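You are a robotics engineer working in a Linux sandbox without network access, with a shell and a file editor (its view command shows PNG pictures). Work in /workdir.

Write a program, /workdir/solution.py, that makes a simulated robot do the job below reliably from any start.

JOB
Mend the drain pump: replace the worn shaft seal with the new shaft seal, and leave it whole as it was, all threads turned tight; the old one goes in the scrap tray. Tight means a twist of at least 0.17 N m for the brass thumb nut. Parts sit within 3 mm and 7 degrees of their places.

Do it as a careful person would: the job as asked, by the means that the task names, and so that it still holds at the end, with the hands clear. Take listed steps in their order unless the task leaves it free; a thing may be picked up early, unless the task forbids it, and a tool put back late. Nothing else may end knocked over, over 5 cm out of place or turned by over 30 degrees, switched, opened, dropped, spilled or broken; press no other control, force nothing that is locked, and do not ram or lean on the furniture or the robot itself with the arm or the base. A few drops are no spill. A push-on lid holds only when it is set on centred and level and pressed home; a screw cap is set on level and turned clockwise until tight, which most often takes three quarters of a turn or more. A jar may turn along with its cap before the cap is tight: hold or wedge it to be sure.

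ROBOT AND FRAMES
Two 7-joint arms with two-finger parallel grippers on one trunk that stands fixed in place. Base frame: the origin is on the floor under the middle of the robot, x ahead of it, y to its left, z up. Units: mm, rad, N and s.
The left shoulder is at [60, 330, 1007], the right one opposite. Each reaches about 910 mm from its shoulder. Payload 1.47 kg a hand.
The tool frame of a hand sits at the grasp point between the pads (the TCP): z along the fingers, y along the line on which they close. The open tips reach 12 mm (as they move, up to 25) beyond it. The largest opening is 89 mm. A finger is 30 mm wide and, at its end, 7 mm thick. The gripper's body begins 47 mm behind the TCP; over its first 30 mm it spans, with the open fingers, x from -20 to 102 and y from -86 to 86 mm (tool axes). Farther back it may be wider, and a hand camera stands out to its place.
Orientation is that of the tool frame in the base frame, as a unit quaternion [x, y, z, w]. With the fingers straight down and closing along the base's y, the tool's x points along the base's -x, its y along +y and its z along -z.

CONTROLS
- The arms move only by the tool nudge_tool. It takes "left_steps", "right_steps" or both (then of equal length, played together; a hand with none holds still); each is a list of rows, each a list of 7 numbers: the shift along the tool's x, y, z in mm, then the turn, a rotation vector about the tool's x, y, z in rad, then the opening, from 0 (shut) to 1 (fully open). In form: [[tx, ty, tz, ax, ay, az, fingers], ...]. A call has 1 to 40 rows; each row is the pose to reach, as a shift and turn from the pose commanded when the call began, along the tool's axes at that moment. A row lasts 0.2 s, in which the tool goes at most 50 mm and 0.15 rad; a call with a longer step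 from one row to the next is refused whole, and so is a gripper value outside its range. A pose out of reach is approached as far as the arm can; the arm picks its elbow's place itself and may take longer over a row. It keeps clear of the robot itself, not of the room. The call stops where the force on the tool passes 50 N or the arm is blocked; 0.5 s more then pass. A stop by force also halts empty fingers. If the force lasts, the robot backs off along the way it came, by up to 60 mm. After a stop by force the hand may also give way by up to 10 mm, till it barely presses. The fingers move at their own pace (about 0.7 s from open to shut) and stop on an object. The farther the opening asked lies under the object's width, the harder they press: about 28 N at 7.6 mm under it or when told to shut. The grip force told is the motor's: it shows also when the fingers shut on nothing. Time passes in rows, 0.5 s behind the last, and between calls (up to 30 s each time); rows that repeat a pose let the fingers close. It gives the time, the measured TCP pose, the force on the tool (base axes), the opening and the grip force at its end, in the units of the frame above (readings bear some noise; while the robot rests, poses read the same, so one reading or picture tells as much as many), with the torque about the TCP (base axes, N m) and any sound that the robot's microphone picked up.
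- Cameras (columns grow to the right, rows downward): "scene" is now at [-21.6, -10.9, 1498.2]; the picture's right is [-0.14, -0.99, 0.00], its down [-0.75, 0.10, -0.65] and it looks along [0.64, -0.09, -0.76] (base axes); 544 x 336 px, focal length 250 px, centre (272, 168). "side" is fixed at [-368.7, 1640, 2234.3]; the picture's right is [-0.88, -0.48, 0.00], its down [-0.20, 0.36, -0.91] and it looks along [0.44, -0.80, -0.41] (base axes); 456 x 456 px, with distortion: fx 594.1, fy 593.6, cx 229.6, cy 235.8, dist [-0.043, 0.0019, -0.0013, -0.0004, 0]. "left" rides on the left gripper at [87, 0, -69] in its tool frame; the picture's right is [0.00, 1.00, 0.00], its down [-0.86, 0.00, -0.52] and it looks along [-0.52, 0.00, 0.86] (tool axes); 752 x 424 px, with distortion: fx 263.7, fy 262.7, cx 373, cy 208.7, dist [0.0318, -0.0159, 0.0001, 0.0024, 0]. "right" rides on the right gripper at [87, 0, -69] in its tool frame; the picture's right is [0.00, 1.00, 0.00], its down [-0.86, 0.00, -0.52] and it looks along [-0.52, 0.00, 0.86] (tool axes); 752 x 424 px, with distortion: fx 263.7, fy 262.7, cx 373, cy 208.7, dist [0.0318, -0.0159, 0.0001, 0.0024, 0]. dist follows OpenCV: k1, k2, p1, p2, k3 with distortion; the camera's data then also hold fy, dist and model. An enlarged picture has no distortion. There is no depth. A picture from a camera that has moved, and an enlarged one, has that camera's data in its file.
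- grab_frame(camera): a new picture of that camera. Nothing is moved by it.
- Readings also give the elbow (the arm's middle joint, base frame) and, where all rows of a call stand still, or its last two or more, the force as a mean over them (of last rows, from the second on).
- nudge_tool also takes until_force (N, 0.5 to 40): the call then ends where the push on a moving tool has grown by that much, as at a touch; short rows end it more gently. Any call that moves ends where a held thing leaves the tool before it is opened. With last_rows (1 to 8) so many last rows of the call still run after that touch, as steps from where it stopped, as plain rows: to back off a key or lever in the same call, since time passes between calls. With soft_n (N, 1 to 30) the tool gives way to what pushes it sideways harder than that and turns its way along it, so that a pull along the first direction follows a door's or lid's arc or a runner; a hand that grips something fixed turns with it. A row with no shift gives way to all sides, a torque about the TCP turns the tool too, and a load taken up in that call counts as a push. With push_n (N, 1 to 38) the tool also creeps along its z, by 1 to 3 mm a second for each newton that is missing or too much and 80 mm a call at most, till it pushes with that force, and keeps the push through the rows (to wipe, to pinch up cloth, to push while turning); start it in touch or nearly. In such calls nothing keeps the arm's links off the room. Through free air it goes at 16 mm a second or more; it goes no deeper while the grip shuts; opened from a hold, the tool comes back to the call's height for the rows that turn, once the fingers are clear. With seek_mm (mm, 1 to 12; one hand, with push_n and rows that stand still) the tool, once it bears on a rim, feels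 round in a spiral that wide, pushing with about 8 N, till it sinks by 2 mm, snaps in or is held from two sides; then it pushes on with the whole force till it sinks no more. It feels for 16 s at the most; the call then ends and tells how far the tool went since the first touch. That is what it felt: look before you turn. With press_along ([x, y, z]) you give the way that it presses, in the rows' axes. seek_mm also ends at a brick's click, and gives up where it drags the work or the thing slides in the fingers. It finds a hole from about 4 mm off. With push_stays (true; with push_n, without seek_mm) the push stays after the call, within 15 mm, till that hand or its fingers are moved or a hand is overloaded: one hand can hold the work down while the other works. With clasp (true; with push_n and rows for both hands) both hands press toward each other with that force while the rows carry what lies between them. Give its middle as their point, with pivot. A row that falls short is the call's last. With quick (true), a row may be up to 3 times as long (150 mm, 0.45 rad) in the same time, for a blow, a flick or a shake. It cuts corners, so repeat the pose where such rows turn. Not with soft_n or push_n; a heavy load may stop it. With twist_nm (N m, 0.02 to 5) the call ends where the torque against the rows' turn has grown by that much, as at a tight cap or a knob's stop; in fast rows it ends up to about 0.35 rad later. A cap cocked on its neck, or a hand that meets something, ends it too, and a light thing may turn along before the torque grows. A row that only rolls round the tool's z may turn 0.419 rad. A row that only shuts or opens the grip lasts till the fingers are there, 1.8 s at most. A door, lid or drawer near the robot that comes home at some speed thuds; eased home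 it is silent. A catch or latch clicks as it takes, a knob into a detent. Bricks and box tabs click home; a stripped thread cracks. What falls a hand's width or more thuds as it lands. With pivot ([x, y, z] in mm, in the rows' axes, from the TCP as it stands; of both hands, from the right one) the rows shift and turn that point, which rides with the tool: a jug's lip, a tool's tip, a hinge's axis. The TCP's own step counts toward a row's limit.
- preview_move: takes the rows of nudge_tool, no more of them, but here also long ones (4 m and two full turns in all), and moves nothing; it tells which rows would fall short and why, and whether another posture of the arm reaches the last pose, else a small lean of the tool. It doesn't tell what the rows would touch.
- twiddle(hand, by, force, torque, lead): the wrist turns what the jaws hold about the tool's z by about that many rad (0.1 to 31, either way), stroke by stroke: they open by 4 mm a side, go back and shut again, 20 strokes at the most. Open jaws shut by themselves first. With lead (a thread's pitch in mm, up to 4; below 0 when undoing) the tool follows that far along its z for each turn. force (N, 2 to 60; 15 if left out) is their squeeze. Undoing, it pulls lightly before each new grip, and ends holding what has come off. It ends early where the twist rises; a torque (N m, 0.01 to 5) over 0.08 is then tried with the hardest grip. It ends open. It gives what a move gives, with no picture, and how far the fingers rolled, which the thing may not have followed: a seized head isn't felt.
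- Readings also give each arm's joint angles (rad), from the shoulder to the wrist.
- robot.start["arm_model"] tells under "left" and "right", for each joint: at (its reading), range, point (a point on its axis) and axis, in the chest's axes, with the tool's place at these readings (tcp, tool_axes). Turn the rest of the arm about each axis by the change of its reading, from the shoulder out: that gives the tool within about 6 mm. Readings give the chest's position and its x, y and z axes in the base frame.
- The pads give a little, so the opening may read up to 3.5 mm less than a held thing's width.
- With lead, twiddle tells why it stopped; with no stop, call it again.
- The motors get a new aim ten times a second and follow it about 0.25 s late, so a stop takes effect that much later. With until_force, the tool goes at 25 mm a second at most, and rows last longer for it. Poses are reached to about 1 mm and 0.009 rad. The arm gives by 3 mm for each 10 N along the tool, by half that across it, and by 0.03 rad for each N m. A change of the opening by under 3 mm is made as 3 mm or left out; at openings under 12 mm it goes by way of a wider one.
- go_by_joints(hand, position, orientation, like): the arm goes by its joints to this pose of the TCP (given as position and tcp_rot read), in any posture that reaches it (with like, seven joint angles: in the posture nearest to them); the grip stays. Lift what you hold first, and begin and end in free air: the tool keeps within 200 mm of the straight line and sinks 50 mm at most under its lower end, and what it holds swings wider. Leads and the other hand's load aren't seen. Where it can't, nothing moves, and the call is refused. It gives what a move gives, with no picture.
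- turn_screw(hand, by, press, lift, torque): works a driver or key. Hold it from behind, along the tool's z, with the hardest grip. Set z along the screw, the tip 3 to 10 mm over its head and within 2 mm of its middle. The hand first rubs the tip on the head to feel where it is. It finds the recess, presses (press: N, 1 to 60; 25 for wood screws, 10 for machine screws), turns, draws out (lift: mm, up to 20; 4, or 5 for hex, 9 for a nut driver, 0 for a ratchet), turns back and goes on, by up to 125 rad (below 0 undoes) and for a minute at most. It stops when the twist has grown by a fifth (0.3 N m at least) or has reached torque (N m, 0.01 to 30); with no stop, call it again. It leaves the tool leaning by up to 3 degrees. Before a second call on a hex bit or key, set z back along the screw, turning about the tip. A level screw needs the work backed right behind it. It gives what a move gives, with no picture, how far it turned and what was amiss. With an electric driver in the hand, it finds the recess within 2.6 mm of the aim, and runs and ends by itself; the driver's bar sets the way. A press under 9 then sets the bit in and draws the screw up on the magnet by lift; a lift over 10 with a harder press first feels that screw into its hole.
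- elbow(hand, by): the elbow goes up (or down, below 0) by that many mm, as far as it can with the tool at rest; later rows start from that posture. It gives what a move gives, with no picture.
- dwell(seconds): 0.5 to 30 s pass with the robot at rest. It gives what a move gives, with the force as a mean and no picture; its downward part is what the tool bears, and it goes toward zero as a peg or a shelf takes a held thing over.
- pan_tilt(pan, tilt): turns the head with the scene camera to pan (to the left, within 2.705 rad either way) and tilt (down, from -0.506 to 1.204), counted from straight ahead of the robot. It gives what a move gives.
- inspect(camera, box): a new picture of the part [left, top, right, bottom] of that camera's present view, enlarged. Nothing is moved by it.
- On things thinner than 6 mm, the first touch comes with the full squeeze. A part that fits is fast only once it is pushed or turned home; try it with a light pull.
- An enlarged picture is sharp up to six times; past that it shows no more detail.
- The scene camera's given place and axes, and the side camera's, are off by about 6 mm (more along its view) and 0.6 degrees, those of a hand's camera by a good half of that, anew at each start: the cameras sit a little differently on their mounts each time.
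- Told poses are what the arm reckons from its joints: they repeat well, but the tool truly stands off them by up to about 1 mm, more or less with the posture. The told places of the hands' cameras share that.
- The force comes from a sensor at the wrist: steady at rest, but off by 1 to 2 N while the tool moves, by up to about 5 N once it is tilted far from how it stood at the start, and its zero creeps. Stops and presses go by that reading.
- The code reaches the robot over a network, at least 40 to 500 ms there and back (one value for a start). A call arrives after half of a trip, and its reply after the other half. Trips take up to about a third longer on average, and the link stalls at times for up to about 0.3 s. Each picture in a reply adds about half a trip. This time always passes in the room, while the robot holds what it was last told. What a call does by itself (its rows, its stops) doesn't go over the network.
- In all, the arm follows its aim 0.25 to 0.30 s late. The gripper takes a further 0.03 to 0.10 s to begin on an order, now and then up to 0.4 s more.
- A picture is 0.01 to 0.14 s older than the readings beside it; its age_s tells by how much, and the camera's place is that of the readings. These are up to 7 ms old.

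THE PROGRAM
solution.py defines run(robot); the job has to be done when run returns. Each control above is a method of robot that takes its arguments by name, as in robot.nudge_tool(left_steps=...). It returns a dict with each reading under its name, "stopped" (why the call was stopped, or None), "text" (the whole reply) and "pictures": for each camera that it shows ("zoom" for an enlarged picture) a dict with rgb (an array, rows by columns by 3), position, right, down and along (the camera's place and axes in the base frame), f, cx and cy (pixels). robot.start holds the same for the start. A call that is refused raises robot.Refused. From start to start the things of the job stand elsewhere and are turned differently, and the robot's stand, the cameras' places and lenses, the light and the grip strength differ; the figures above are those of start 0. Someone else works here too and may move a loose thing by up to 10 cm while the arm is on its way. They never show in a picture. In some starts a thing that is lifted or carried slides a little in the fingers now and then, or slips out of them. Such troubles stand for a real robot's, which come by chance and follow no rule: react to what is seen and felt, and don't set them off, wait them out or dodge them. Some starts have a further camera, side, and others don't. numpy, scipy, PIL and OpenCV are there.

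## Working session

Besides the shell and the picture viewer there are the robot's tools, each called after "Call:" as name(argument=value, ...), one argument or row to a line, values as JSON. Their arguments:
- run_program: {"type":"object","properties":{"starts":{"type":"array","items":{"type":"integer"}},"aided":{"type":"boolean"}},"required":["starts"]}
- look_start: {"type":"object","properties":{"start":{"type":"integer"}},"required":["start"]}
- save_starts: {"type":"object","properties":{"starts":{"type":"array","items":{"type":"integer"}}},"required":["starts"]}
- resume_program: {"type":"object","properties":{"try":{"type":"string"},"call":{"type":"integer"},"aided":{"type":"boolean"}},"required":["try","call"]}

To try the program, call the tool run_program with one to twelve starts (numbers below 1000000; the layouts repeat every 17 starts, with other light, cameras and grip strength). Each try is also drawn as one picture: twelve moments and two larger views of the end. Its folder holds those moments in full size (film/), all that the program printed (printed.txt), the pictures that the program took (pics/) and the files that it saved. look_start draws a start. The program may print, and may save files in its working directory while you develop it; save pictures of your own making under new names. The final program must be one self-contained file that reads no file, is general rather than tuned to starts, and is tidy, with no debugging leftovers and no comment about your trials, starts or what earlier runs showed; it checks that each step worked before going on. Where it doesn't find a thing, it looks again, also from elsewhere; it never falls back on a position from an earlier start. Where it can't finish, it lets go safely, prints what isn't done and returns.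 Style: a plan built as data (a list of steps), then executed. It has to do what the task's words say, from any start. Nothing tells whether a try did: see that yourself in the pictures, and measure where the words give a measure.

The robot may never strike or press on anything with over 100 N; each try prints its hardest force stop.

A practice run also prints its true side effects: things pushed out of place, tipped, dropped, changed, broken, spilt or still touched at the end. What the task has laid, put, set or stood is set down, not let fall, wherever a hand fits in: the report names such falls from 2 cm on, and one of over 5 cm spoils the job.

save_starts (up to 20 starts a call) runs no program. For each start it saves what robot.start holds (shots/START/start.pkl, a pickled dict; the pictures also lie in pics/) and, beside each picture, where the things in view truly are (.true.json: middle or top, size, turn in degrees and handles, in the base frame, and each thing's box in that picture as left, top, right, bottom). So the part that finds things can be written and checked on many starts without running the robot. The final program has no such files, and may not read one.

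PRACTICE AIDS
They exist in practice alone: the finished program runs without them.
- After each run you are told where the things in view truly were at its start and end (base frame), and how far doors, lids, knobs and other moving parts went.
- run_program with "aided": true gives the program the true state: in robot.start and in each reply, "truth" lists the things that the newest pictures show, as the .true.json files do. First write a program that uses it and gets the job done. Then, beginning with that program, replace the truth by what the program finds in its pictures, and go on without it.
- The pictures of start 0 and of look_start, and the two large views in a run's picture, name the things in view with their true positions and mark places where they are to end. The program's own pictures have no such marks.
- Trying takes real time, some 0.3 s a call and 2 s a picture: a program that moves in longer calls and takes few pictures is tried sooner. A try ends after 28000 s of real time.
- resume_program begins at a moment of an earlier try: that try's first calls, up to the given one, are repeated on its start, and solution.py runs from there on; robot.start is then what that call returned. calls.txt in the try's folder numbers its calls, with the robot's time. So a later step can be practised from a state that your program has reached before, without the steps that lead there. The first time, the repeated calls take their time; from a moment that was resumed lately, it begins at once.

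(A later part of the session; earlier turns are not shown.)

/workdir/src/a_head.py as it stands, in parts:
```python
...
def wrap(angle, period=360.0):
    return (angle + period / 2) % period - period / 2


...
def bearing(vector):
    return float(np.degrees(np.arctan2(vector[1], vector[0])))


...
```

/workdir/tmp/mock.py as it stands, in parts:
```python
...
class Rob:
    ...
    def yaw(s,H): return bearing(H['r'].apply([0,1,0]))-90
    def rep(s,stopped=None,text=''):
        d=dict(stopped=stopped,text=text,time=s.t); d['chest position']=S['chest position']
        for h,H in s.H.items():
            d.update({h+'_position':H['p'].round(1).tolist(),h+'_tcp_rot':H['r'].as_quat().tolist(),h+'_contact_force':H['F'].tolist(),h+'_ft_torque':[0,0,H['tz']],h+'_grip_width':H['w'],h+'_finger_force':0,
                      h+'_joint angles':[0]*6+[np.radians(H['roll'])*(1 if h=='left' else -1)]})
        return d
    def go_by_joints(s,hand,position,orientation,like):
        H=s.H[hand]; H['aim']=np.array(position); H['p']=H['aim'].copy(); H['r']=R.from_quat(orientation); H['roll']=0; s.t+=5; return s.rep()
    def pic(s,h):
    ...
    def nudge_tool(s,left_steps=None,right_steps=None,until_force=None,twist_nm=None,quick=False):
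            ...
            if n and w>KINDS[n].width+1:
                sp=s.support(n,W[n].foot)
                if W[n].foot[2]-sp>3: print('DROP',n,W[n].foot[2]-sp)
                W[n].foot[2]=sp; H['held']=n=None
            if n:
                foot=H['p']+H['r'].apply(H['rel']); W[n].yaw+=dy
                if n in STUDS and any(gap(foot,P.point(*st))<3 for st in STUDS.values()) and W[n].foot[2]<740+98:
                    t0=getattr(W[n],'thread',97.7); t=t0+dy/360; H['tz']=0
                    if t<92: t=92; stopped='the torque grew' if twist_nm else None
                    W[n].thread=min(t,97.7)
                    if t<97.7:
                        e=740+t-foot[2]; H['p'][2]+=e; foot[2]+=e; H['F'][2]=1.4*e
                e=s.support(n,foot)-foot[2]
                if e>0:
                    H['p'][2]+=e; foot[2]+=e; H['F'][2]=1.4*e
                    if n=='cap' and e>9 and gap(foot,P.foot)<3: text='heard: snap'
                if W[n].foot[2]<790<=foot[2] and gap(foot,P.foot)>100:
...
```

```bash
cd /workdir && cat src/a_head.py src/d_arm.py
```

```text
"""Mend the drain pump: strip it, swap the shaft seal, and build it up again.

The left hand does all the work on the pump. The right hand holds the loose
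pump down while push fits are pulled off, and carries the seals where the left
cannot reach. Lengths are in mm, forces in N and angles in degrees.
"""
from dataclasses import dataclass
from itertools import groupby, product

import cv2
import numpy as np
from scipy.optimize import least_squares
from scipy.spatial.transform import Rotation

UP = np.array([0.0, 0.0, 1.0])


class Trouble(Exception):
    """A step did not work."""


class Missing(Trouble):
    """A part is nowhere to be seen."""


def spun(angle):
    return Rotation.from_euler("z", angle, degrees=True)


def wrap(angle, period=360.0):
    return (angle + period / 2) % period - period / 2


def heading(angle):
    return np.array([np.cos(np.radians(angle)), np.sin(np.radians(angle)), 0.0])


def bearing(vector):
    return float(np.degrees(np.arctan2(vector[1], vector[0])))


def unit(vectors):
    return vectors / np.maximum(np.linalg.norm(vectors, axis=-1, keepdims=True), 1e-9)


def gap(a, b):
    """Level distance between two points."""
    return float(np.hypot(a[0] - b[0], a[1] - b[1]))


def at_height(point, z):
    return np.array([point[0], point[1], z], float)


@dataclass
class Place:
    """Where an upright thing stands: the middle of its foot, and its turn."""
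    foot: np.ndarray
    yaw: float = 0.0

    def point(self, x=0.0, y=0.0, z=0.0):
        return self.foot + spun(self.yaw).apply([x, y, z])


@dataclass
class Pose:
    """How a round thing lies: its middle, and the direction from its foot to its top."""
    middle: np.ndarray
    axis: np.ndarray

    @property
    def lean(self):
        return float(np.degrees(np.arccos(np.clip(self.axis[2], -1, 1))))


# ---------------------------------------------------------------- one arm

DOWN = Rotation.from_quat([0, 1, 0, 0])
FULL_OPENING = 88.8
POSTURES = {"left": [0.65, -0.35, -0.25, 2.0, -0.1, 1.45, 0.0],
            "right": [1.0, -0.4, -0.35, 2.0, -0.1, 1.5, 0.0]}
HOLDING_POSTURE = [1.3, 0.5, -0.6, 1.9, 0.0, 0.35, -2.6]   # the right arm's, when it holds the pump down
WRIST_BEHIND, WRIST_ASIDE, ARM_LENGTH = 247.0, 76.0, 648.8
ROLL_LIMIT = 163.0
STEEP_TILTS = range(-30, 61, 10)   # all that the hand can tilt close to the board
STIFFNESS = 1.5   # N per mm that the aim lies past a contact


def facing(yaw, tilt=0.0):
    """Fingers down. The camera is on the far side at yaw 180; tilt swings the fingers toward it."""
    return spun(yaw) * DOWN * Rotation.from_euler("y", tilt, degrees=True)


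def tip_length(opening):
    return float(np.interp(opening, [0, 10, 25, 40, 60, 89], [24.3, 25, 25, 23.9, 21.2, 12.2]))


def tip_sag(tilt, depth=0.0, aside=0.0):
    """How far the fingers' lowest corner is under a point depth inside their tips and aside from their middle."""
    cosine, sine, _ = heading(tilt)
    return 15 * abs(sine) + depth * cosine + aside * sine


def tips_at(point, yaw, tilt, opening):
    """The TCP that puts the finger tips over a point, their lowest corner at its height."""
    return point + tip_sag(tilt) * UP - facing(yaw, tilt).apply([0, 0, tip_length(opening)])


def righting(axis):
    """For a part's axis in the tool frame: the tilt that stands it up best, and how it then lies."""
    tilt = np.clip(np.degrees(np.arctan2(axis[0], -axis[2])), STEEP_TILTS[0], STEEP_TILTS[-1])
    return tilt, Pose(np.zeros(3), facing(0, tilt).apply(axis))


def hand_shape(opening):
    """Points on the underside of the gripper, in its tool frame."""
    half, tip = opening / 2, tip_length(opening)
    finger = [(half, tip), (half + 8, tip), (half + 15, tip - 15), (half + 24, -10), (half + 40, -35)]
    points = [(x, s * y, z) for x in (-15, 0, 15) for s in (-1, 1) for y, z in finger]
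    for z, back in ((-47, -20), (-77, -48)):
        points += [(x, y, z) for x in np.linspace(back, 104, 7) for y in np.linspace(-half - 42, half + 42, 7)]
    return np.array(points + list(product((-55, 55), (-55, 0, 55), (-130, -190, -250))), float)


@dataclass
class Load:
    """A part in a hand: its foot in the tool frame, its turn from the hand's yaw, and the jaws' width."""
    name: str
    kind: Kind
    foot: np.ndarray
    yaw: float
    width: float


class Arm:
    """Moves one hand. Rows count from the commanded pose, so that pose (the aim) is tracked here."""

    def __init__(self, robot, side, latest, last_seen):
        self.robot, self.side, self.latest, self.last_seen = robot, side, latest, last_seen
        self.shoulder = np.add(latest["chest position"], robot.start["arm_model"][side]["point"][0])
        self.mount = np.zeros(6)
        self.jaws = min(self.width, FULL_OPENING)
        self.load = None
        self.tare = np.zeros(3)
        self.heard = []
        self.resync()

    def reading(self, name):
        return self.latest[f"{self.side}_{name}"]

    @property
    def position(self):
        return np.array(self.reading("position"), float)

    @property
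    def rotation(self):
        return Rotation.from_quat(self.reading("tcp_rot"))

    @property
    def width(self):
        return self.reading("grip_width")

    @property
    def force(self):
        return np.array(self.latest.get(f"{self.side}_mean force", self.reading("contact_force")), float)

    @property
    def roll(self):
        """The wrist's angle from the middle of its range, anticlockwise from above."""
        return np.degrees(self.reading("joint angles")[6]) * (1 if self.side == "left" else -1)

    @property
    def contorted(self):
        """The upper arm has swivelled round, which cuts the arm's reach."""
        return abs(self.reading("joint angles")[2]) > 1.0

    @property
    def yaw(self):
        return bearing(self.aim_rotation.apply([0, 1, 0])) - 90

    @property
    def tilt(self):
        return float(np.degrees(np.arcsin(self.aim_rotation.apply(UP) @ heading(self.yaw + 180))))

    @property
    def carried(self):
        """Where the held part is."""
        return Place(self.position + self.rotation.apply(self.load.foot), self.yaw + self.load.yaw)

    def twist_about(self, point):
        """The torque on the hand about the upright through a point, in N m."""
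        return self.reading("ft_torque")[2] + np.cross(self.position - point, self.force - self.tare)[2] / 1000

    def outward(self, point):
        """The yaw that puts the camera on the side away from the shoulder."""
        return bearing(point - self.shoulder) + 180

    def spare_reach(self, position, rotation):
        along = rotation.apply(UP)
        wrist = position - WRIST_BEHIND * along - self.shoulder
        return ARM_LENGTH - np.hypot(wrist @ along, np.linalg.norm(np.cross(wrist, along)) - WRIST_ASIDE)

    def resync(self):
        self.aim, self.aim_rotation, self.doubt = self.position, self.rotation, 0.15

    def call(self, control, **arguments):
        reply = getattr(self.robot, control)(**arguments)
        if f"{self.side}_position" in reply:
            self.latest.clear()
            self.latest.update(reply)
        self.heard += [line for line in reply["text"].splitlines() if line.startswith("heard")]
        return reply

    def send(self, rows, **options):
        """Plays rows of (shift, turn, opening); gives why they were stopped, if they were."""
        steps = [[*map(float, shift), *map(float, turn), min(1.0, float(jaws) / FULL_OPENING)]
                 for shift, turn, jaws in rows]
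        stopped = self.call("nudge_tool", **{f"{self.side}_steps": steps}, **options)["stopped"]
        shift, turn, self.jaws = rows[-1]
        path = self.aim_rotation.apply(shift)
        if not stopped:
            self.aim, self.aim_rotation = self.aim + path, self.aim_rotation * Rotation.from_rotvec(turn)
        elif "row's line" in stopped and path.any():
            self.aim = self.aim + path * ((self.position - self.aim) @ path) / (path @ path)
        else:
            self.resync()
        if self.load:
            self.last_seen[self.load.name] = self.carried.foot
            if self.width < self.load.width - 5 or "left the tool" in (stopped or ""):
                name, self.load = self.load.name, None
                raise Trouble(f"the {name} slipped out of the fingers")
        return stopped

    def shift(self, by, step=40.0, still=1, **options):
        """A straight move without turning."""
        count = max(1, int(np.ceil(np.linalg.norm(by) / step)))
        by = self.aim_rotation.inv().apply(by)
        rows = [(by * min(i / count, 1), np.zeros(3), self.jaws) for i in range(1, count + still + 1)]
        return self.send(rows, **options)

    def set_jaws(self, opening):
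        self.send([(np.zeros(3), np.zeros(3), opening)] * 3)

    def swing_rows(self, angle, axis, jaws, rise=0.0, step=23.0):
        """Rows that turn the hand about an upright axis, or roll it if axis is None."""
        back = self.aim_rotation.inv()
        upright = -UP if axis is None else back.apply(UP)
        lever = np.zeros(3) if axis is None else at_height(self.aim - axis, 0)
        count = max(1, int(np.ceil(abs(angle) / step)))
        return [(back.apply(spun(a).apply(lever) - lever) + rise * upright, np.radians(a) * upright, jaws)
                for a in np.linspace(0, angle, count + 1)[0 if rise else 1:]]

    def turn_to(self, yaw, position):
        """The turn that gives a yaw at a position and keeps the wrist within its range."""
        turn = wrap(yaw - self.yaw)
        roll_now = self.roll + wrap(self.yaw - self.outward(self.aim) - self.roll)
        roll_then = wrap(yaw - self.outward(position))
        return turn + 360 * round((roll_then - roll_now - turn) / 360)

    def travel(self, position, yaw=None, tilt=None, jaws=None):
        if not self.reaches(position, yaw, tilt, jaws):
            raise Trouble(f"the {self.side} hand cannot get to {np.round(position)}")

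    def reaches(self, position, yaw=None, tilt=None, jaws=None):
        """Goes straight through free air to a pose; tells whether it got there."""
        tilt = self.tilt if tilt is None else tilt
        jaws = self.jaws if jaws is None or self.load else jaws
        keep_roll = yaw is None
        yaw = self.yaw if keep_roll else yaw
        for _ in range(4):
            turn = wrap(yaw - self.yaw) if keep_roll else self.turn_to(yaw, position)
            if abs(turn) > 90 and abs(self.tilt) < 1 and not self.load:
                self.send(self.swing_rows(turn - np.sign(turn) * 45, None, self.jaws))
                turn = wrap(yaw - self.yaw)
            self.glide(position, turn, tilt, jaws)
            miss, twist = self.position - self.aim, self.rotation * self.aim_rotation.inv()
            if np.linalg.norm(self.position - position) < 1.7 and twist.magnitude() < 0.025:
                gain = self.doubt / (self.doubt + 0.12)
                self.aim = self.aim + gain * miss
                self.aim_rotation = Rotation.from_rotvec(gain * twist.as_rotvec()) * self.aim_rotation
                self.doubt *= 1 - gain
                return True
            self.resync()
        return False

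    def repose(self, position, yaw, tilt, posture):
        """Goes by the joints to a pose, in the posture nearest to a given one."""
        self.call("go_by_joints", hand=self.side, position=position.tolist(),
                  orientation=facing(yaw, tilt).as_quat().tolist(), like=posture)
        self.resync()
        self.travel(position, yaw, tilt)

    def glide(self, position, turn, tilt, jaws):
        start, yaw, lean = self.aim, self.yaw, self.tilt
        length = np.linalg.norm(position - start)
        count = int(np.ceil(max(1, length / 40, np.hypot(turn, tilt - lean) / 7.5)))
        poses = [(start + s * (position - start), facing(yaw + s * turn, lean + s * (tilt - lean)))
                 for s in np.linspace(0, 1, count + 1)[1:]]
        poses.append(poses[-1])
        self.doubt += 0.004 + (0.002 * length) ** 2
        for first in range(0, len(poses), 22):
            back = self.aim_rotation.inv()
            stopped = self.send([(back.apply(p - self.aim), (back * r).as_rotvec(), jaws)
                                 for p, r in poses[first:first + 22]])
            if stopped:
                raise Trouble(f"the {self.side} hand was stopped on its way: {stopped}")

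    def zero_force(self):
        self.shift(np.zeros(3), still=2)
        self.tare = self.force

    def bear(self, way, limit, force):
        """Pushes down (way -1) or pulls up (+1), giving way sideways, until the TCP
        passes the height limit or meets the force. Tells whether it was held up."""
        for _ in range(45):
            felt = self.force - self.tare
            missing = force + way * felt[2]
            if missing < 1:
                return True
            if way * (self.position[2] - limit) >= 0:
                return False
            aside = np.clip(0.35 * felt[:2], -1.5, 1.5)
            if self.shift(np.array([*aside, way * np.clip(missing / STIFFNESS, 1, 4.5)]), still=2):
                break
        return True

    def feel_down(self, limit, force):
        """Sinks gently to a touch, then bears on with a force. Tells whether it met that force."""
        depth = self.aim[2] - limit
        if depth > 0 and self.shift(-depth * UP, step=max(2.5, depth / 38), still=0, until_force=3):
            self.shift(-1.5 * UP, still=2)
        return self.bear(-1, limit + 1, force)

    def relax(self):
        """Takes the load off the hand where it stands."""
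        self.shift(self.position - self.aim, step=10, still=2)

    def move_elbow(self, by):
        self.relax()
        self.call("elbow", hand=self.side, by=by)
        self.resync()

    def grab(self):
        picture = self.call("grab_frame", camera=self.side)["pictures"][self.side]
        return View(picture, self.position, self.mount)

    def zoom(self, foot, radius, height):
        """An enlarged picture of an upright cylinder of space."""
        wide = self.grab()
        rows, columns = wide.rgb.shape[:2]
        u, v = wide.pixels(foot + outline_of(ring(radius, 0), ring(min(radius, 72), height))[:, :3])
        top = np.clip(min(v.min(), v.mean() - 60), 0, rows - 120)
        left = np.clip(min(u.min(), u.mean() - 60), 0, columns - 120)
        box = [left, top, np.clip(u.max(), left + 120, columns), np.clip(v.max(), top + 120, rows)]
        picture = self.call("inspect", camera=self.side, box=[int(edge) for edge in box])["pictures"]["zoom"]
        view = View({**picture, "rgb": cv2.GaussianBlur(picture["rgb"], (0, 0), 0.7)}, self.position, self.mount)
        view.wood = wide.wood
        return view
```

```bash
cd /workdir && cat src/e_job.py; cat src/z_dev.py
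```

```text
# ---------------------------------------------------------------- the job

BENCH_HEIGHTS = range(695, 790, 15)
FIRST_LOOKS = [(640, 60), (640, 220), (620, -100), (500, 60)]
SWEEP = [(-20, -170), (-140, -190), (-140, -20), (-20, 170), (-140, 190),
         (10, -310), (-150, -330), (10, 310), (-150, 330), (60, 0)]
PARKING = {"left nut": (-175, 135), "right nut": (-175, 195), "far nut": (-175, 255), "cover": (30, 255),
           "cap": (-80, 270), "impeller": (-110, 205), "back plate": (-40, 140)}
HAND_OVER_X = -135
CLEARANCE = 10.0
TILTS = (0, 5, 10, 15, 20, 25)
# Tilt of the hand and half of its stroke on a nut: the farther off the nut, the shorter the stroke.
STROKES = [(0, ROLL_LIMIT), (10, 65), (12, 58), (15, 50), (15, 42), (20, 42), (20, 32), (25, 28)]
LIGHT_PULL, HARD_PULL, HOLD_DOWN = 12.0, 29.0, 26.0
SEATED_TWIST, LEAST_TWIST, FULL_TWIST = 0.15, 0.2, 0.27   # N m
TIGHTENING_STEP = 12.0


class Job:
    def __init__(self, robot):
        self.robot = robot
        self.pump = self.tray = None
        self.fitted = set(KINDS) - {"new seal"}
        self.loose = {}        # where parts stand on the board
        self.last_seen = {}    # where to begin a search for each part
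        self.pinned = False    # whether the right hand holds the pump down
        latest = dict(robot.start)
        self.left, self.right = (Arm(robot, side, latest, self.last_seen) for side in ("left", "right"))

    @property
    def board(self):
        return self.pump.foot[2]

    @property
    def home_yaw(self):
        return self.pump.yaw + 180

    def seat_of(self, name):
        return Place(self.pump.point(*STUDS.get(name, (0, 0)), KINDS[name].seat), self.pump.yaw)

    def known_parts(self, without):
        places = {**{name: self.seat_of(name) for name in self.fitted}, **self.loose}
        return [(KINDS[name], place) for name, place in places.items() if name != without]

    # ---- getting about

    def clear_height(self, kind=None):
        """The TCP's height at which the hand, holding a kind of part, passes over the pump."""
        top = STUD_TOP if kind is KINDS["cover"] else PUMP_TOP
        return self.board + top + 37 + (kind.tips if kind else 0)

    def rise(self, arm):
        if self.pump and arm.position[2] < self.clear_height() - 3:
            arm.reaches(self.within_reach(arm, at_height(arm.aim, self.clear_height()), arm.aim_rotation, 1))
            if arm.position[2] < self.clear_height() - 10:
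                raise Trouble(f"the {arm.side} hand cannot rise")

    def make_way(self, arm):
        """Gets the other arm out of the way, unless it is holding the pump."""
        if arm is self.right:
            self.unpin()
            self.rest(self.left)
        elif not self.pinned:
            self.rest(self.right)

    @staticmethod
    def within_reach(arm, position, rotation, margin=10):
        while arm.spare_reach(position, rotation) < margin and gap(position, arm.shoulder) > 300:
            position = position + 2 * heading(arm.outward(position))
        return position

    @staticmethod
    def resting_place(arm):
        return arm.shoulder + [370, 60 * np.sign(arm.shoulder[1]), 30]

    def rest(self, arm):
        place = self.resting_place(arm)
        if np.linalg.norm(arm.position - place) > 20:
            self.rise(arm)
            if not arm.reaches(place, arm.outward(place), 0) or arm.contorted:
                self.straighten(arm)

    def straighten(self, arm):
        """Gives an arm, at its resting place, the posture in which it reaches far and rolls either way."""
        place = self.resting_place(arm)
        if self.pump:
            arm.reaches(place)
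        arm.repose(place, arm.outward(place), 0, POSTURES[arm.side])

    def hover(self, arm, position, yaw, tilt, jaws=None):
        """Takes an empty hand over the top of everything to above a position."""
        self.rise(arm)
        self.make_way(arm)
        position = at_height(position, max(position[2], self.clear_height() if self.pump else 0))
        if not arm.reaches(position, yaw, tilt, jaws) or arm.contorted:
            self.straighten(arm)
            arm.travel(position, yaw, tilt, jaws)

    def bulk(self, without=None):
        """The blocks of all that stands on the board, as rows of x, y, yaw, half sizes, radius and top."""
        things = [(self.pump, PUMP_BLOCKS)] + ([(self.tray, TRAY_BLOCKS)] if self.tray else [])
        things += [(place, kind.blocks) for kind, place in self.known_parts(without)]
        return np.array([[*place.point(x, y)[:2], place.yaw, *size, place.foot[2] + top]
                         for place, blocks in things for x, y, *size, top in blocks])

    def headroom(self, arm, foot, yaw, bulk):
        """The lowest height of its foot at which the held part, and the hand, pass over a point."""
        kind = arm.load.kind
        hand = facing(yaw, arm.tilt).apply(hand_shape(kind.width) - arm.load.foot)
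        points = np.vstack([np.zeros(3), hand])
        over = distances(foot + points, bulk) < np.array([kind.radius + 6] + [12] * len(hand))[:, None]
        return CLEARANCE + np.max((bulk[:, -1] - points[:, 2:])[over], initial=self.board)

    def carry(self, arm, foot, yaw):
        """Takes the held part straight to above a point, no higher than it has to be on each stretch."""
        start, turn, bulk = arm.carried.foot, arm.turn_to(yaw, foot), self.bulk()
        shares = np.linspace(0, 1, int(max(gap(start, foot), abs(turn)) / 5) + 2)
        way = [(start + s * (foot - start), arm.yaw + s * turn) for s in shares]
        needs = np.array([self.headroom(arm, *pose, bulk) for pose in way])
        needs = np.minimum(np.maximum.accumulate(needs), np.maximum.accumulate(needs[::-1])[::-1])
        heights = np.maximum(needs[:-1], needs[1:])
        levels = np.digitize(heights - self.board, (20, 45))
        heights = [heights[levels == level].max() for level in levels]
        first = 0
        for height, stretch in groupby(heights):
            last = first + len(list(stretch))
            for point, point_yaw in (way[first], way[last]):
                arm.travel(at_height(point, height) - facing(point_yaw, arm.tilt).apply(arm.load.foot), point_yaw)
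            first = last

    def room_at(self, arm, kind, tcp, rotation, bulk):
        """How far the hand, open for a kind of part, keeps off other things; below 0 if out of reach."""
        if min(arm.spare_reach(p, rotation) for p in (tcp, at_height(tcp, self.clear_height(kind)))) < 8:
            return -1.0
        points = tcp + rotation.apply(hand_shape(kind.opening))
        return float(np.maximum(distances(points, bulk), points[:, 2:] - bulk[:, -1]).min())

    def room(self, arm, kind, foot, yaw, tilt, bulk):
        """The same for a hand that is round an upright part."""
        return self.room_at(arm, kind, tips_at(foot + kind.tips * UP, yaw, tilt, kind.width), facing(yaw, tilt), bulk)

    def stance(self, arm, name, place, least_tilt=0, most_tilt=25):
        """The best yaw and tilt to take or leave a part with, or None."""
        kind, bulk = KINDS[name], self.bulk(name)
        usual = place.yaw + 180 if kind.period else self.home_yaw if arm is self.left else arm.outward(place.foot)
        turns = range(-180, 180, 90 if kind.period == 90 else 15)
        options = []
        for tilt in [t for t in {least_tilt, *TILTS} if least_tilt <= t <= max(most_tilt, least_tilt)]:
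            for turn in turns:
                if abs(wrap(usual + turn - arm.outward(place.foot))) < 135:
                    room = self.room(arm, kind, place.foot, usual + turn, tilt, bulk)
                    if room > 2:
                        options.append((abs(turn) / 30 + tilt / 4 + max(0, 12 - room), usual + turn, tilt))
        return min(options)[1:] if options else None

    def free_spot(self, arm, name, stances):
        """The free place on the board nearest to where a part is meant to wait, and the first yaw
        of the first list of stances, each a yaw and a tilt, that all suit the hand there."""
        kind, bulk = KINDS[name], self.bulk(name)
        x0, x1, y0, y1 = np.add(BOARD, np.array([1, -1, 1, -1]) * (kind.radius + 12))
        steps = np.arange(-300, 301, 10)
        users = (self.left,) if name in PARKING else (self.left, self.right)
        wanted = PARKING.get(name, (HAND_OVER_X, -self.pump.foot[1]))
        options = []
        for x, y in np.add(wanted, list(product(steps, steps))):
            if x0 <= x <= x1 and y0 <= y <= y1:
                foot = self.pump.point(x, y)
                free = distances(foot[None], bulk).min() - kind.radius
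                if free > 7:
                    options.append((gap((x, y), wanted) + 8 * max(0, 20 - free), foot))
        for (_, foot), poses in product(sorted(options, key=lambda option: option[0]), stances):
            if (not self.in_tray(foot) and all(self.room(arm, kind, foot, *pose, bulk) > 6 for pose in poses)
                    and all(self.stance(user, name, Place(foot, self.pump.yaw), 0, 0 if user is self.left else 10)
                            for user in users)):
                return foot, poses[0][0]
        raise Trouble(f"there is no room for the {name}")

    def in_tray(self, point):
        return self.tray is not None and all(
            np.abs(spun(-self.tray.yaw).apply(point - self.tray.foot)[:2]) < np.array(TRAY_SIZE) / 2 - 8)

    # ---- looking

    def look_over(self, arm, middle):
        """A wide picture from high above a point of the board."""
        yaw = arm.outward(middle)
        position = self.within_reach(arm, middle + 100 * heading(yaw) + 235 * UP, facing(yaw, 25))
        self.hover(arm, position, yaw, 25, 0)
        return arm.grab()

    def look_at(self, arm, foot, radius, height, jaws=None):
        """An enlarged picture from just above a thing."""
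        yaw = self.home_yaw if arm is self.left else arm.outward(foot)
        back = np.clip(80 - radius, 15, 55) * heading(yaw)
        position = at_height(foot + back, max(self.clear_height(), foot[2] + height + 70))
        tilt = 0 if arm.spare_reach(position, facing(yaw)) > 5 else 15
        self.hover(arm, self.within_reach(arm, position, facing(yaw, tilt), 5), yaw, tilt, jaws)
        return arm.zoom(foot, radius + 18, height)

    def sweep(self, first=None):
        """Points all over the board, beginning round a given one, each with the arm that looks at it."""
        middles = [self.pump.point(x, y) for x, y in SWEEP]
        if first is not None:
            middles = [at_height(first, self.board)] + sorted(middles, key=lambda m: gap(m, first))
        return [(self.right if middle[1] < self.pump.foot[1] - 60 else self.left, middle) for middle in middles]

    def locate_pump(self):
        """Measures the pump anew: it is not fixed to the board."""
        outline = WHOLE_PUMP if self.fitted >= {"cover", *STUDS} else OPEN_PUMP
        close = True
        for _ in range(5):
            if close:
                view = self.look_at(self.left, self.pump.foot, 95, PUMP_TOP, FULL_OPENING)
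            else:
                self.unpin()
                view = self.look_over(self.left, self.pump.foot)
            guess = search(view, OPEN_PUMP, self.pump.foot, 120, self.pump.yaw + np.arange(-42, 43, 3))[0]
            place, share = fit(view, outline, guess, turns=True)
            settled, close = close and gap(place.foot, self.pump.foot) < 12, share > 0.2
            if close:
                self.pump = place
                if settled:
                    return
        raise Trouble("the pump is not to be seen")

    def locate_tray(self):
        for arm, middle in self.sweep(self.tray and self.tray.foot):
            place, share = spot_tray(self.look_over(arm, middle), middle, 260)
            if share > 0.85:
                self.tray = place
                return
        raise Trouble("the scrap tray is not to be seen")

    def handy(self, point):
        """The left arm, unless a point is far from it and nearer to the right one."""
        return self.left if gap(point, self.left.shoulder) < max(720, gap(point, self.right.shoulder)) else self.right

    def confirm(self, name, arm=None):
        """Measures a loose part anew; forgets its place if it no longer stands there."""
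        if name in self.loose:
            kind, expected = KINDS[name], self.loose[name]
            if arm is None or gap(expected.foot, arm.shoulder) > 790:
                arm = self.handy(expected.foot)
            view = self.look_at(arm, expected.foot, kind.radius, kind.height, kind.opening)
            self.loose[name], share = spot_upright(view, kind, expected)
            self.last_seen[name] = expected.foot
            if share < 0.45:
                del self.loose[name]
        return name in self.loose

    def could_be(self, name, point):
        """Whether the middle of a stray part can be at a point."""
        low, high = -15, 15 + KINDS[name].girth
        if gap(point, self.pump.foot) < 70:
            low, high = NUT.seat if "cover" in self.fitted else FLANGE_TOP, PUMP_TOP + 30
        return (low < point[2] - self.board < high and 300 < gap(point, self.handy(point).shoulder) < 830
                and all(np.linalg.norm(point - place.point(z=kind.height / 2)) > 11
                        for kind, place in self.known_parts(name)))

    def examine(self, name, point):
        """How a part lies near a point, from two close pictures; None if it is not there."""
        kind, arm, views = KINDS[name], self.handy(point), []
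        for yaw in arm.outward(point) + np.array([-45, 45]):
            position = at_height(point + 30 * heading(yaw), max(self.clear_height(), point[2] + 85))
            self.hover(arm, self.within_reach(arm, position, facing(yaw)), yaw, 0, FULL_OPENING)
            views.append(arm.zoom(point - kind.radius * UP, kind.radius + 22, 2 * kind.radius))
        fits = [spot_pose(views, kind, middle) for middle in [point, *sightings(views, kind, point)[:1]]]
        pose, share = max(fits, key=lambda f: f[1] * self.could_be(name, f[0].middle))
        sound = self.could_be(name, pose.middle) and kind.underside(pose) > self.board - 15
        return pose if sound and share > (0.6 if kind.small else 0.5) else None

    def seek(self, name):
        """Searches the bench for a part, with pairs of wide pictures; gives how it lies."""
        self.unpin()
        tried = []
        for arm, middle in self.sweep(self.last_seen.get(name)):
            aside = 55 * heading(arm.outward(middle) + 90)
            views = [self.look_over(arm, middle + side * aside) for side in (-1, 1)]
            for point in sightings(views, KINDS[name], middle):
                if (gap(point, middle) < 240 and self.could_be(name, point)
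                        and all(np.linalg.norm(point - other) > 6 for other in tried)):
                    tried.append(point)
                    pose = self.examine(name, point)
                    if pose:
                        self.last_seen[name] = pose.middle
                        return pose
        raise Missing(f"the {name} is not to be seen")

    def find(self, name, arm=None):
        """Where exactly a loose part stands. One that has strayed is sought, and stood up if need be."""
        kind = KINDS[name]
        for _ in range(7):
            if self.confirm(name, arm):
                return self.loose[name]
            pose = self.seek(name)
            foot = kind.along(pose, 0)
            place = Place(at_height(foot, self.board), self.pump.yaw)
            if (pose.lean < (28 if kind.small else 6) and abs(foot[2] - self.board) < 5 and not self.in_tray(foot)
                    and any(self.stance(user, name, place) for user in (self.left, self.right))):
                self.loose[name] = place
            else:
                self.stand_up(name, pose)
        raise Trouble(f"the {name} cannot be stood on the board")

    def sits_true(self, arm):
        """Whether the part still sits in the fingers as it was taken."""
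        kind, place = arm.load.kind, arm.carried
        seen, share = spot_upright(arm.zoom(place.foot, kind.radius + 8, kind.height), kind, place)
        turned = abs(wrap(seen.yaw - place.yaw, kind.period)) if kind.period else 0
        return share > 0.3 and gap(seen.foot, place.foot) < 1.8 and turned < 2



# ================= development logging (not part of the final program)
import traceback as _tb
np.set_printoptions(precision=2, suppress=True, linewidth=250)
_LOG = open("log.txt", "w"); _STATES = open("states.txt", "w"); _T = {"t": 0, "n": 0, "truth": None}
def _log(*a): print("%7.1f" % _T["t"], *a, file=_LOG, flush=True)
def _fmt(x):
    if isinstance(x, Place): return "Place(%s,%.2f)" % (x.foot, x.yaw)
    if isinstance(x, Arm): return x.side
    if isinstance(x, Pose): return "Pose(%s,lean %.0f to %.0f)" % (x.middle, x.lean, bearing(x.axis))
    if isinstance(x, (View, Kind)): return "-"
    if isinstance(x, (list, tuple)): return "(" + ",".join(_fmt(i) for i in x[:3]) + ",..%d" % len(x) * (len(x) > 3) + ")"
    if isinstance(x, (float, np.floating)): return "%.2f" % x
    return str(x)
_call = Arm.call
def _logged_call(self, control, **k):
    r = _call(self, control, **k); _T["t"] = r.get("time", _T["t"]); _T["n"] += 1
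    if control in ("grab_frame", "inspect"):
        _log("  #%d" % _T["n"], control, self.side, "tcp", self.position, "mount", self.mount, k.get("box", ""))
        if control == "grab_frame" and "truth" in r:
            _log("  TRUTH", "; ".join("%s %s y%g t%g" % (t["name"].replace("brass thumb ", "").replace("shaft ", ""), [int(c) for c in t["centre"]], t["yaw"], t.get("tilt", 0)) for t in r["truth"] if "centre" in t and "board" not in t["name"] and "leaflet" not in t["name"]))
    else:
        rows = k.get(self.side + "_steps", [[0] * 7]); o = {a: _fmt(b) for a, b in k.items() if "steps" not in a} if control == "nudge_tool" else control
        _log("  #%d" % _T["n"], self.side[0], len(rows), np.array(rows[-1]), o or "", "p", self.position, "F", self.force - self.tare, "Tz", self.reading("ft_torque")[2], "w", self.width, "ff", self.reading("finger_force"), "RF %.0f" % r["right_contact_force"][2], "roll %.0f" % self.roll, "q", np.degrees(self.reading("joint angles")[:6]).round().astype(int), (r["stopped"] or "")[:75], *[l for l in r["text"].splitlines() if l.startswith("heard")])
    return r
Arm.call = _logged_call
def _wrap(owner, name):
    f = owner[name] if isinstance(owner, dict) else getattr(owner, name)
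    def g(*a, **k):
        tag = name + " " + " ".join(_fmt(x) for x in a[1:] if not isinstance(x, np.ndarray) or x.size < 7)
        if not isinstance(owner, dict) and name not in ("stance", "sits_true", "nut_stroke", "lean", "free_spot", "best_hold"): _log(">", tag)
        r = f(*a, **k)
        if r is not None: _log("<", tag, "=", _fmt(r))
        if name == "locate_pump": _log("< pump", _fmt(a[0].pump))
        return r
    g.__name__ = name
    owner.__setitem__(name, g) if isinstance(owner, dict) else setattr(owner, name, g)
for _n in ("spot_upright", "spot_pose", "sightings", "spot_pump", "spot_tray", "calibrate"): _wrap(globals(), _n)
for _n in "locate_pump find seek examine best_hold stand_up sits_true grip set_down offer touch_top pin unpin nut_stroke lean free_spot press_home".split(): _wrap(Job, _n)
_fit = fit
def fit(view, outline, place, *a, **k):
    r = _fit(view, outline, place, *a, **k)
    who = _tb.extract_stack(limit=2)[0].name
    if who in ("sits_true", "locate_pump", "survey"): _log("< fit", who, "from", _fmt(place), "by", r[0].foot - place.foot, "%.2f share %.2f" % (r[0].yaw - place.yaw, r[1]))
    return r
_attempt = attempt
def attempt(job, action, *arguments):
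    _log("STEP", describe((action, *arguments)), "call", _T["n"])
    _P = lambda p: p and (p.foot.round(2).tolist(), round(float(p.yaw), 2))
    print(_T["n"], dict(step=describe((action, *arguments)), pump=_P(job.pump), tray=_P(job.tray), fitted=sorted(job.fitted), pinned=job.pinned, loose={k: _P(v) for k, v in job.loose.items()},
          last_seen={k: np.round(v, 1).tolist() for k, v in job.last_seen.items()}, mounts=[a.mount.round(3).tolist() for a in (job.left, job.right)],
          aims=[(a.aim.round(2).tolist(), a.aim_rotation.as_quat().round(5).tolist(), float(a.jaws), a.tare.tolist()) for a in (job.left, job.right)]), file=_STATES, flush=True)
    def logged(job, *a):
        try: action(job, *a)
        except Exception as e:
            _log("TROUBLE", repr(e)[:300], "at", [(f.name, f.lineno) for f in _tb.extract_tb(e.__traceback__) if f.name not in ("g", "logged")]); raise
    logged.__name__ = action.__name__
    return _attempt(job, logged, *arguments)
```

```bash
cd /workdir/tmp && cat > p45.py <<'EOF'
s=open('mock.py').read()
s=s.replace("H['r']=R.from_quat(orientation); H['roll']=0; s.t+=5; return s.rep()","H['r']=R.from_quat(orientation); H['roll']=wrap(s.yaw(H)-bearing(H['aim']-H['sh'])-180); s.t+=5; return s.rep()\n    def elbow(s,hand,by): return s.rep()")
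s=s.replace("if t<92: t=92; stopped='the torque grew' if twist_nm else None","if t<92: t=92; H['tz']=0.3; stopped='the torque grew' if twist_nm else None")
open('mock.py','w').write(s)
EOF
python3 p45.py; cd /workdir; ls shots | tr '\n' ' '; for s in 0 1 8 10; do python3 tmp/mock.py $s | tail -8; done
```

```text
0 1 10 11 12 13 14 15 16 2 3 4 5 6 7 8 9 The left nut stands up to a twist of 0.30 N m.
The right nut stands up to a twist of 0.30 N m.
The far nut stands up to a twist of 0.30 N m.
The pump is mended.
0 sim 1445 s nudges 776 calls 883 cpu 3 off: {} worn-tray [-0. -0.  4.]
The left nut stands up to a twist of 0.30 N m.
The right nut stands up to a twist of 0.30 N m.
The far nut stands up to a twist of 0.30 N m.
The pump is mended.
1 sim 1431 s nudges 784 calls 889 cpu 2 off: {} worn-tray [-0. -0.  4.]
The left nut stands up to a twist of 0.30 N m.
The right nut stands up to a twist of 0.30 N m.
The far nut stands up to a twist of 0.30 N m.
The pump is mended.
8 sim 1337 s nudges 698 calls 803 cpu 2 off: {} worn-tray [0. 0. 4.]
The left nut stands up to a twist of 0.30 N m.
The right nut stands up to a twist of 0.30 N m.
The far nut stands up to a twist of 0.30 N m.
The pump is mended.
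10 sim 1336 s nudges 698 calls 803 cpu 2 off: {} worn-tray [0. 0. 4.]
```

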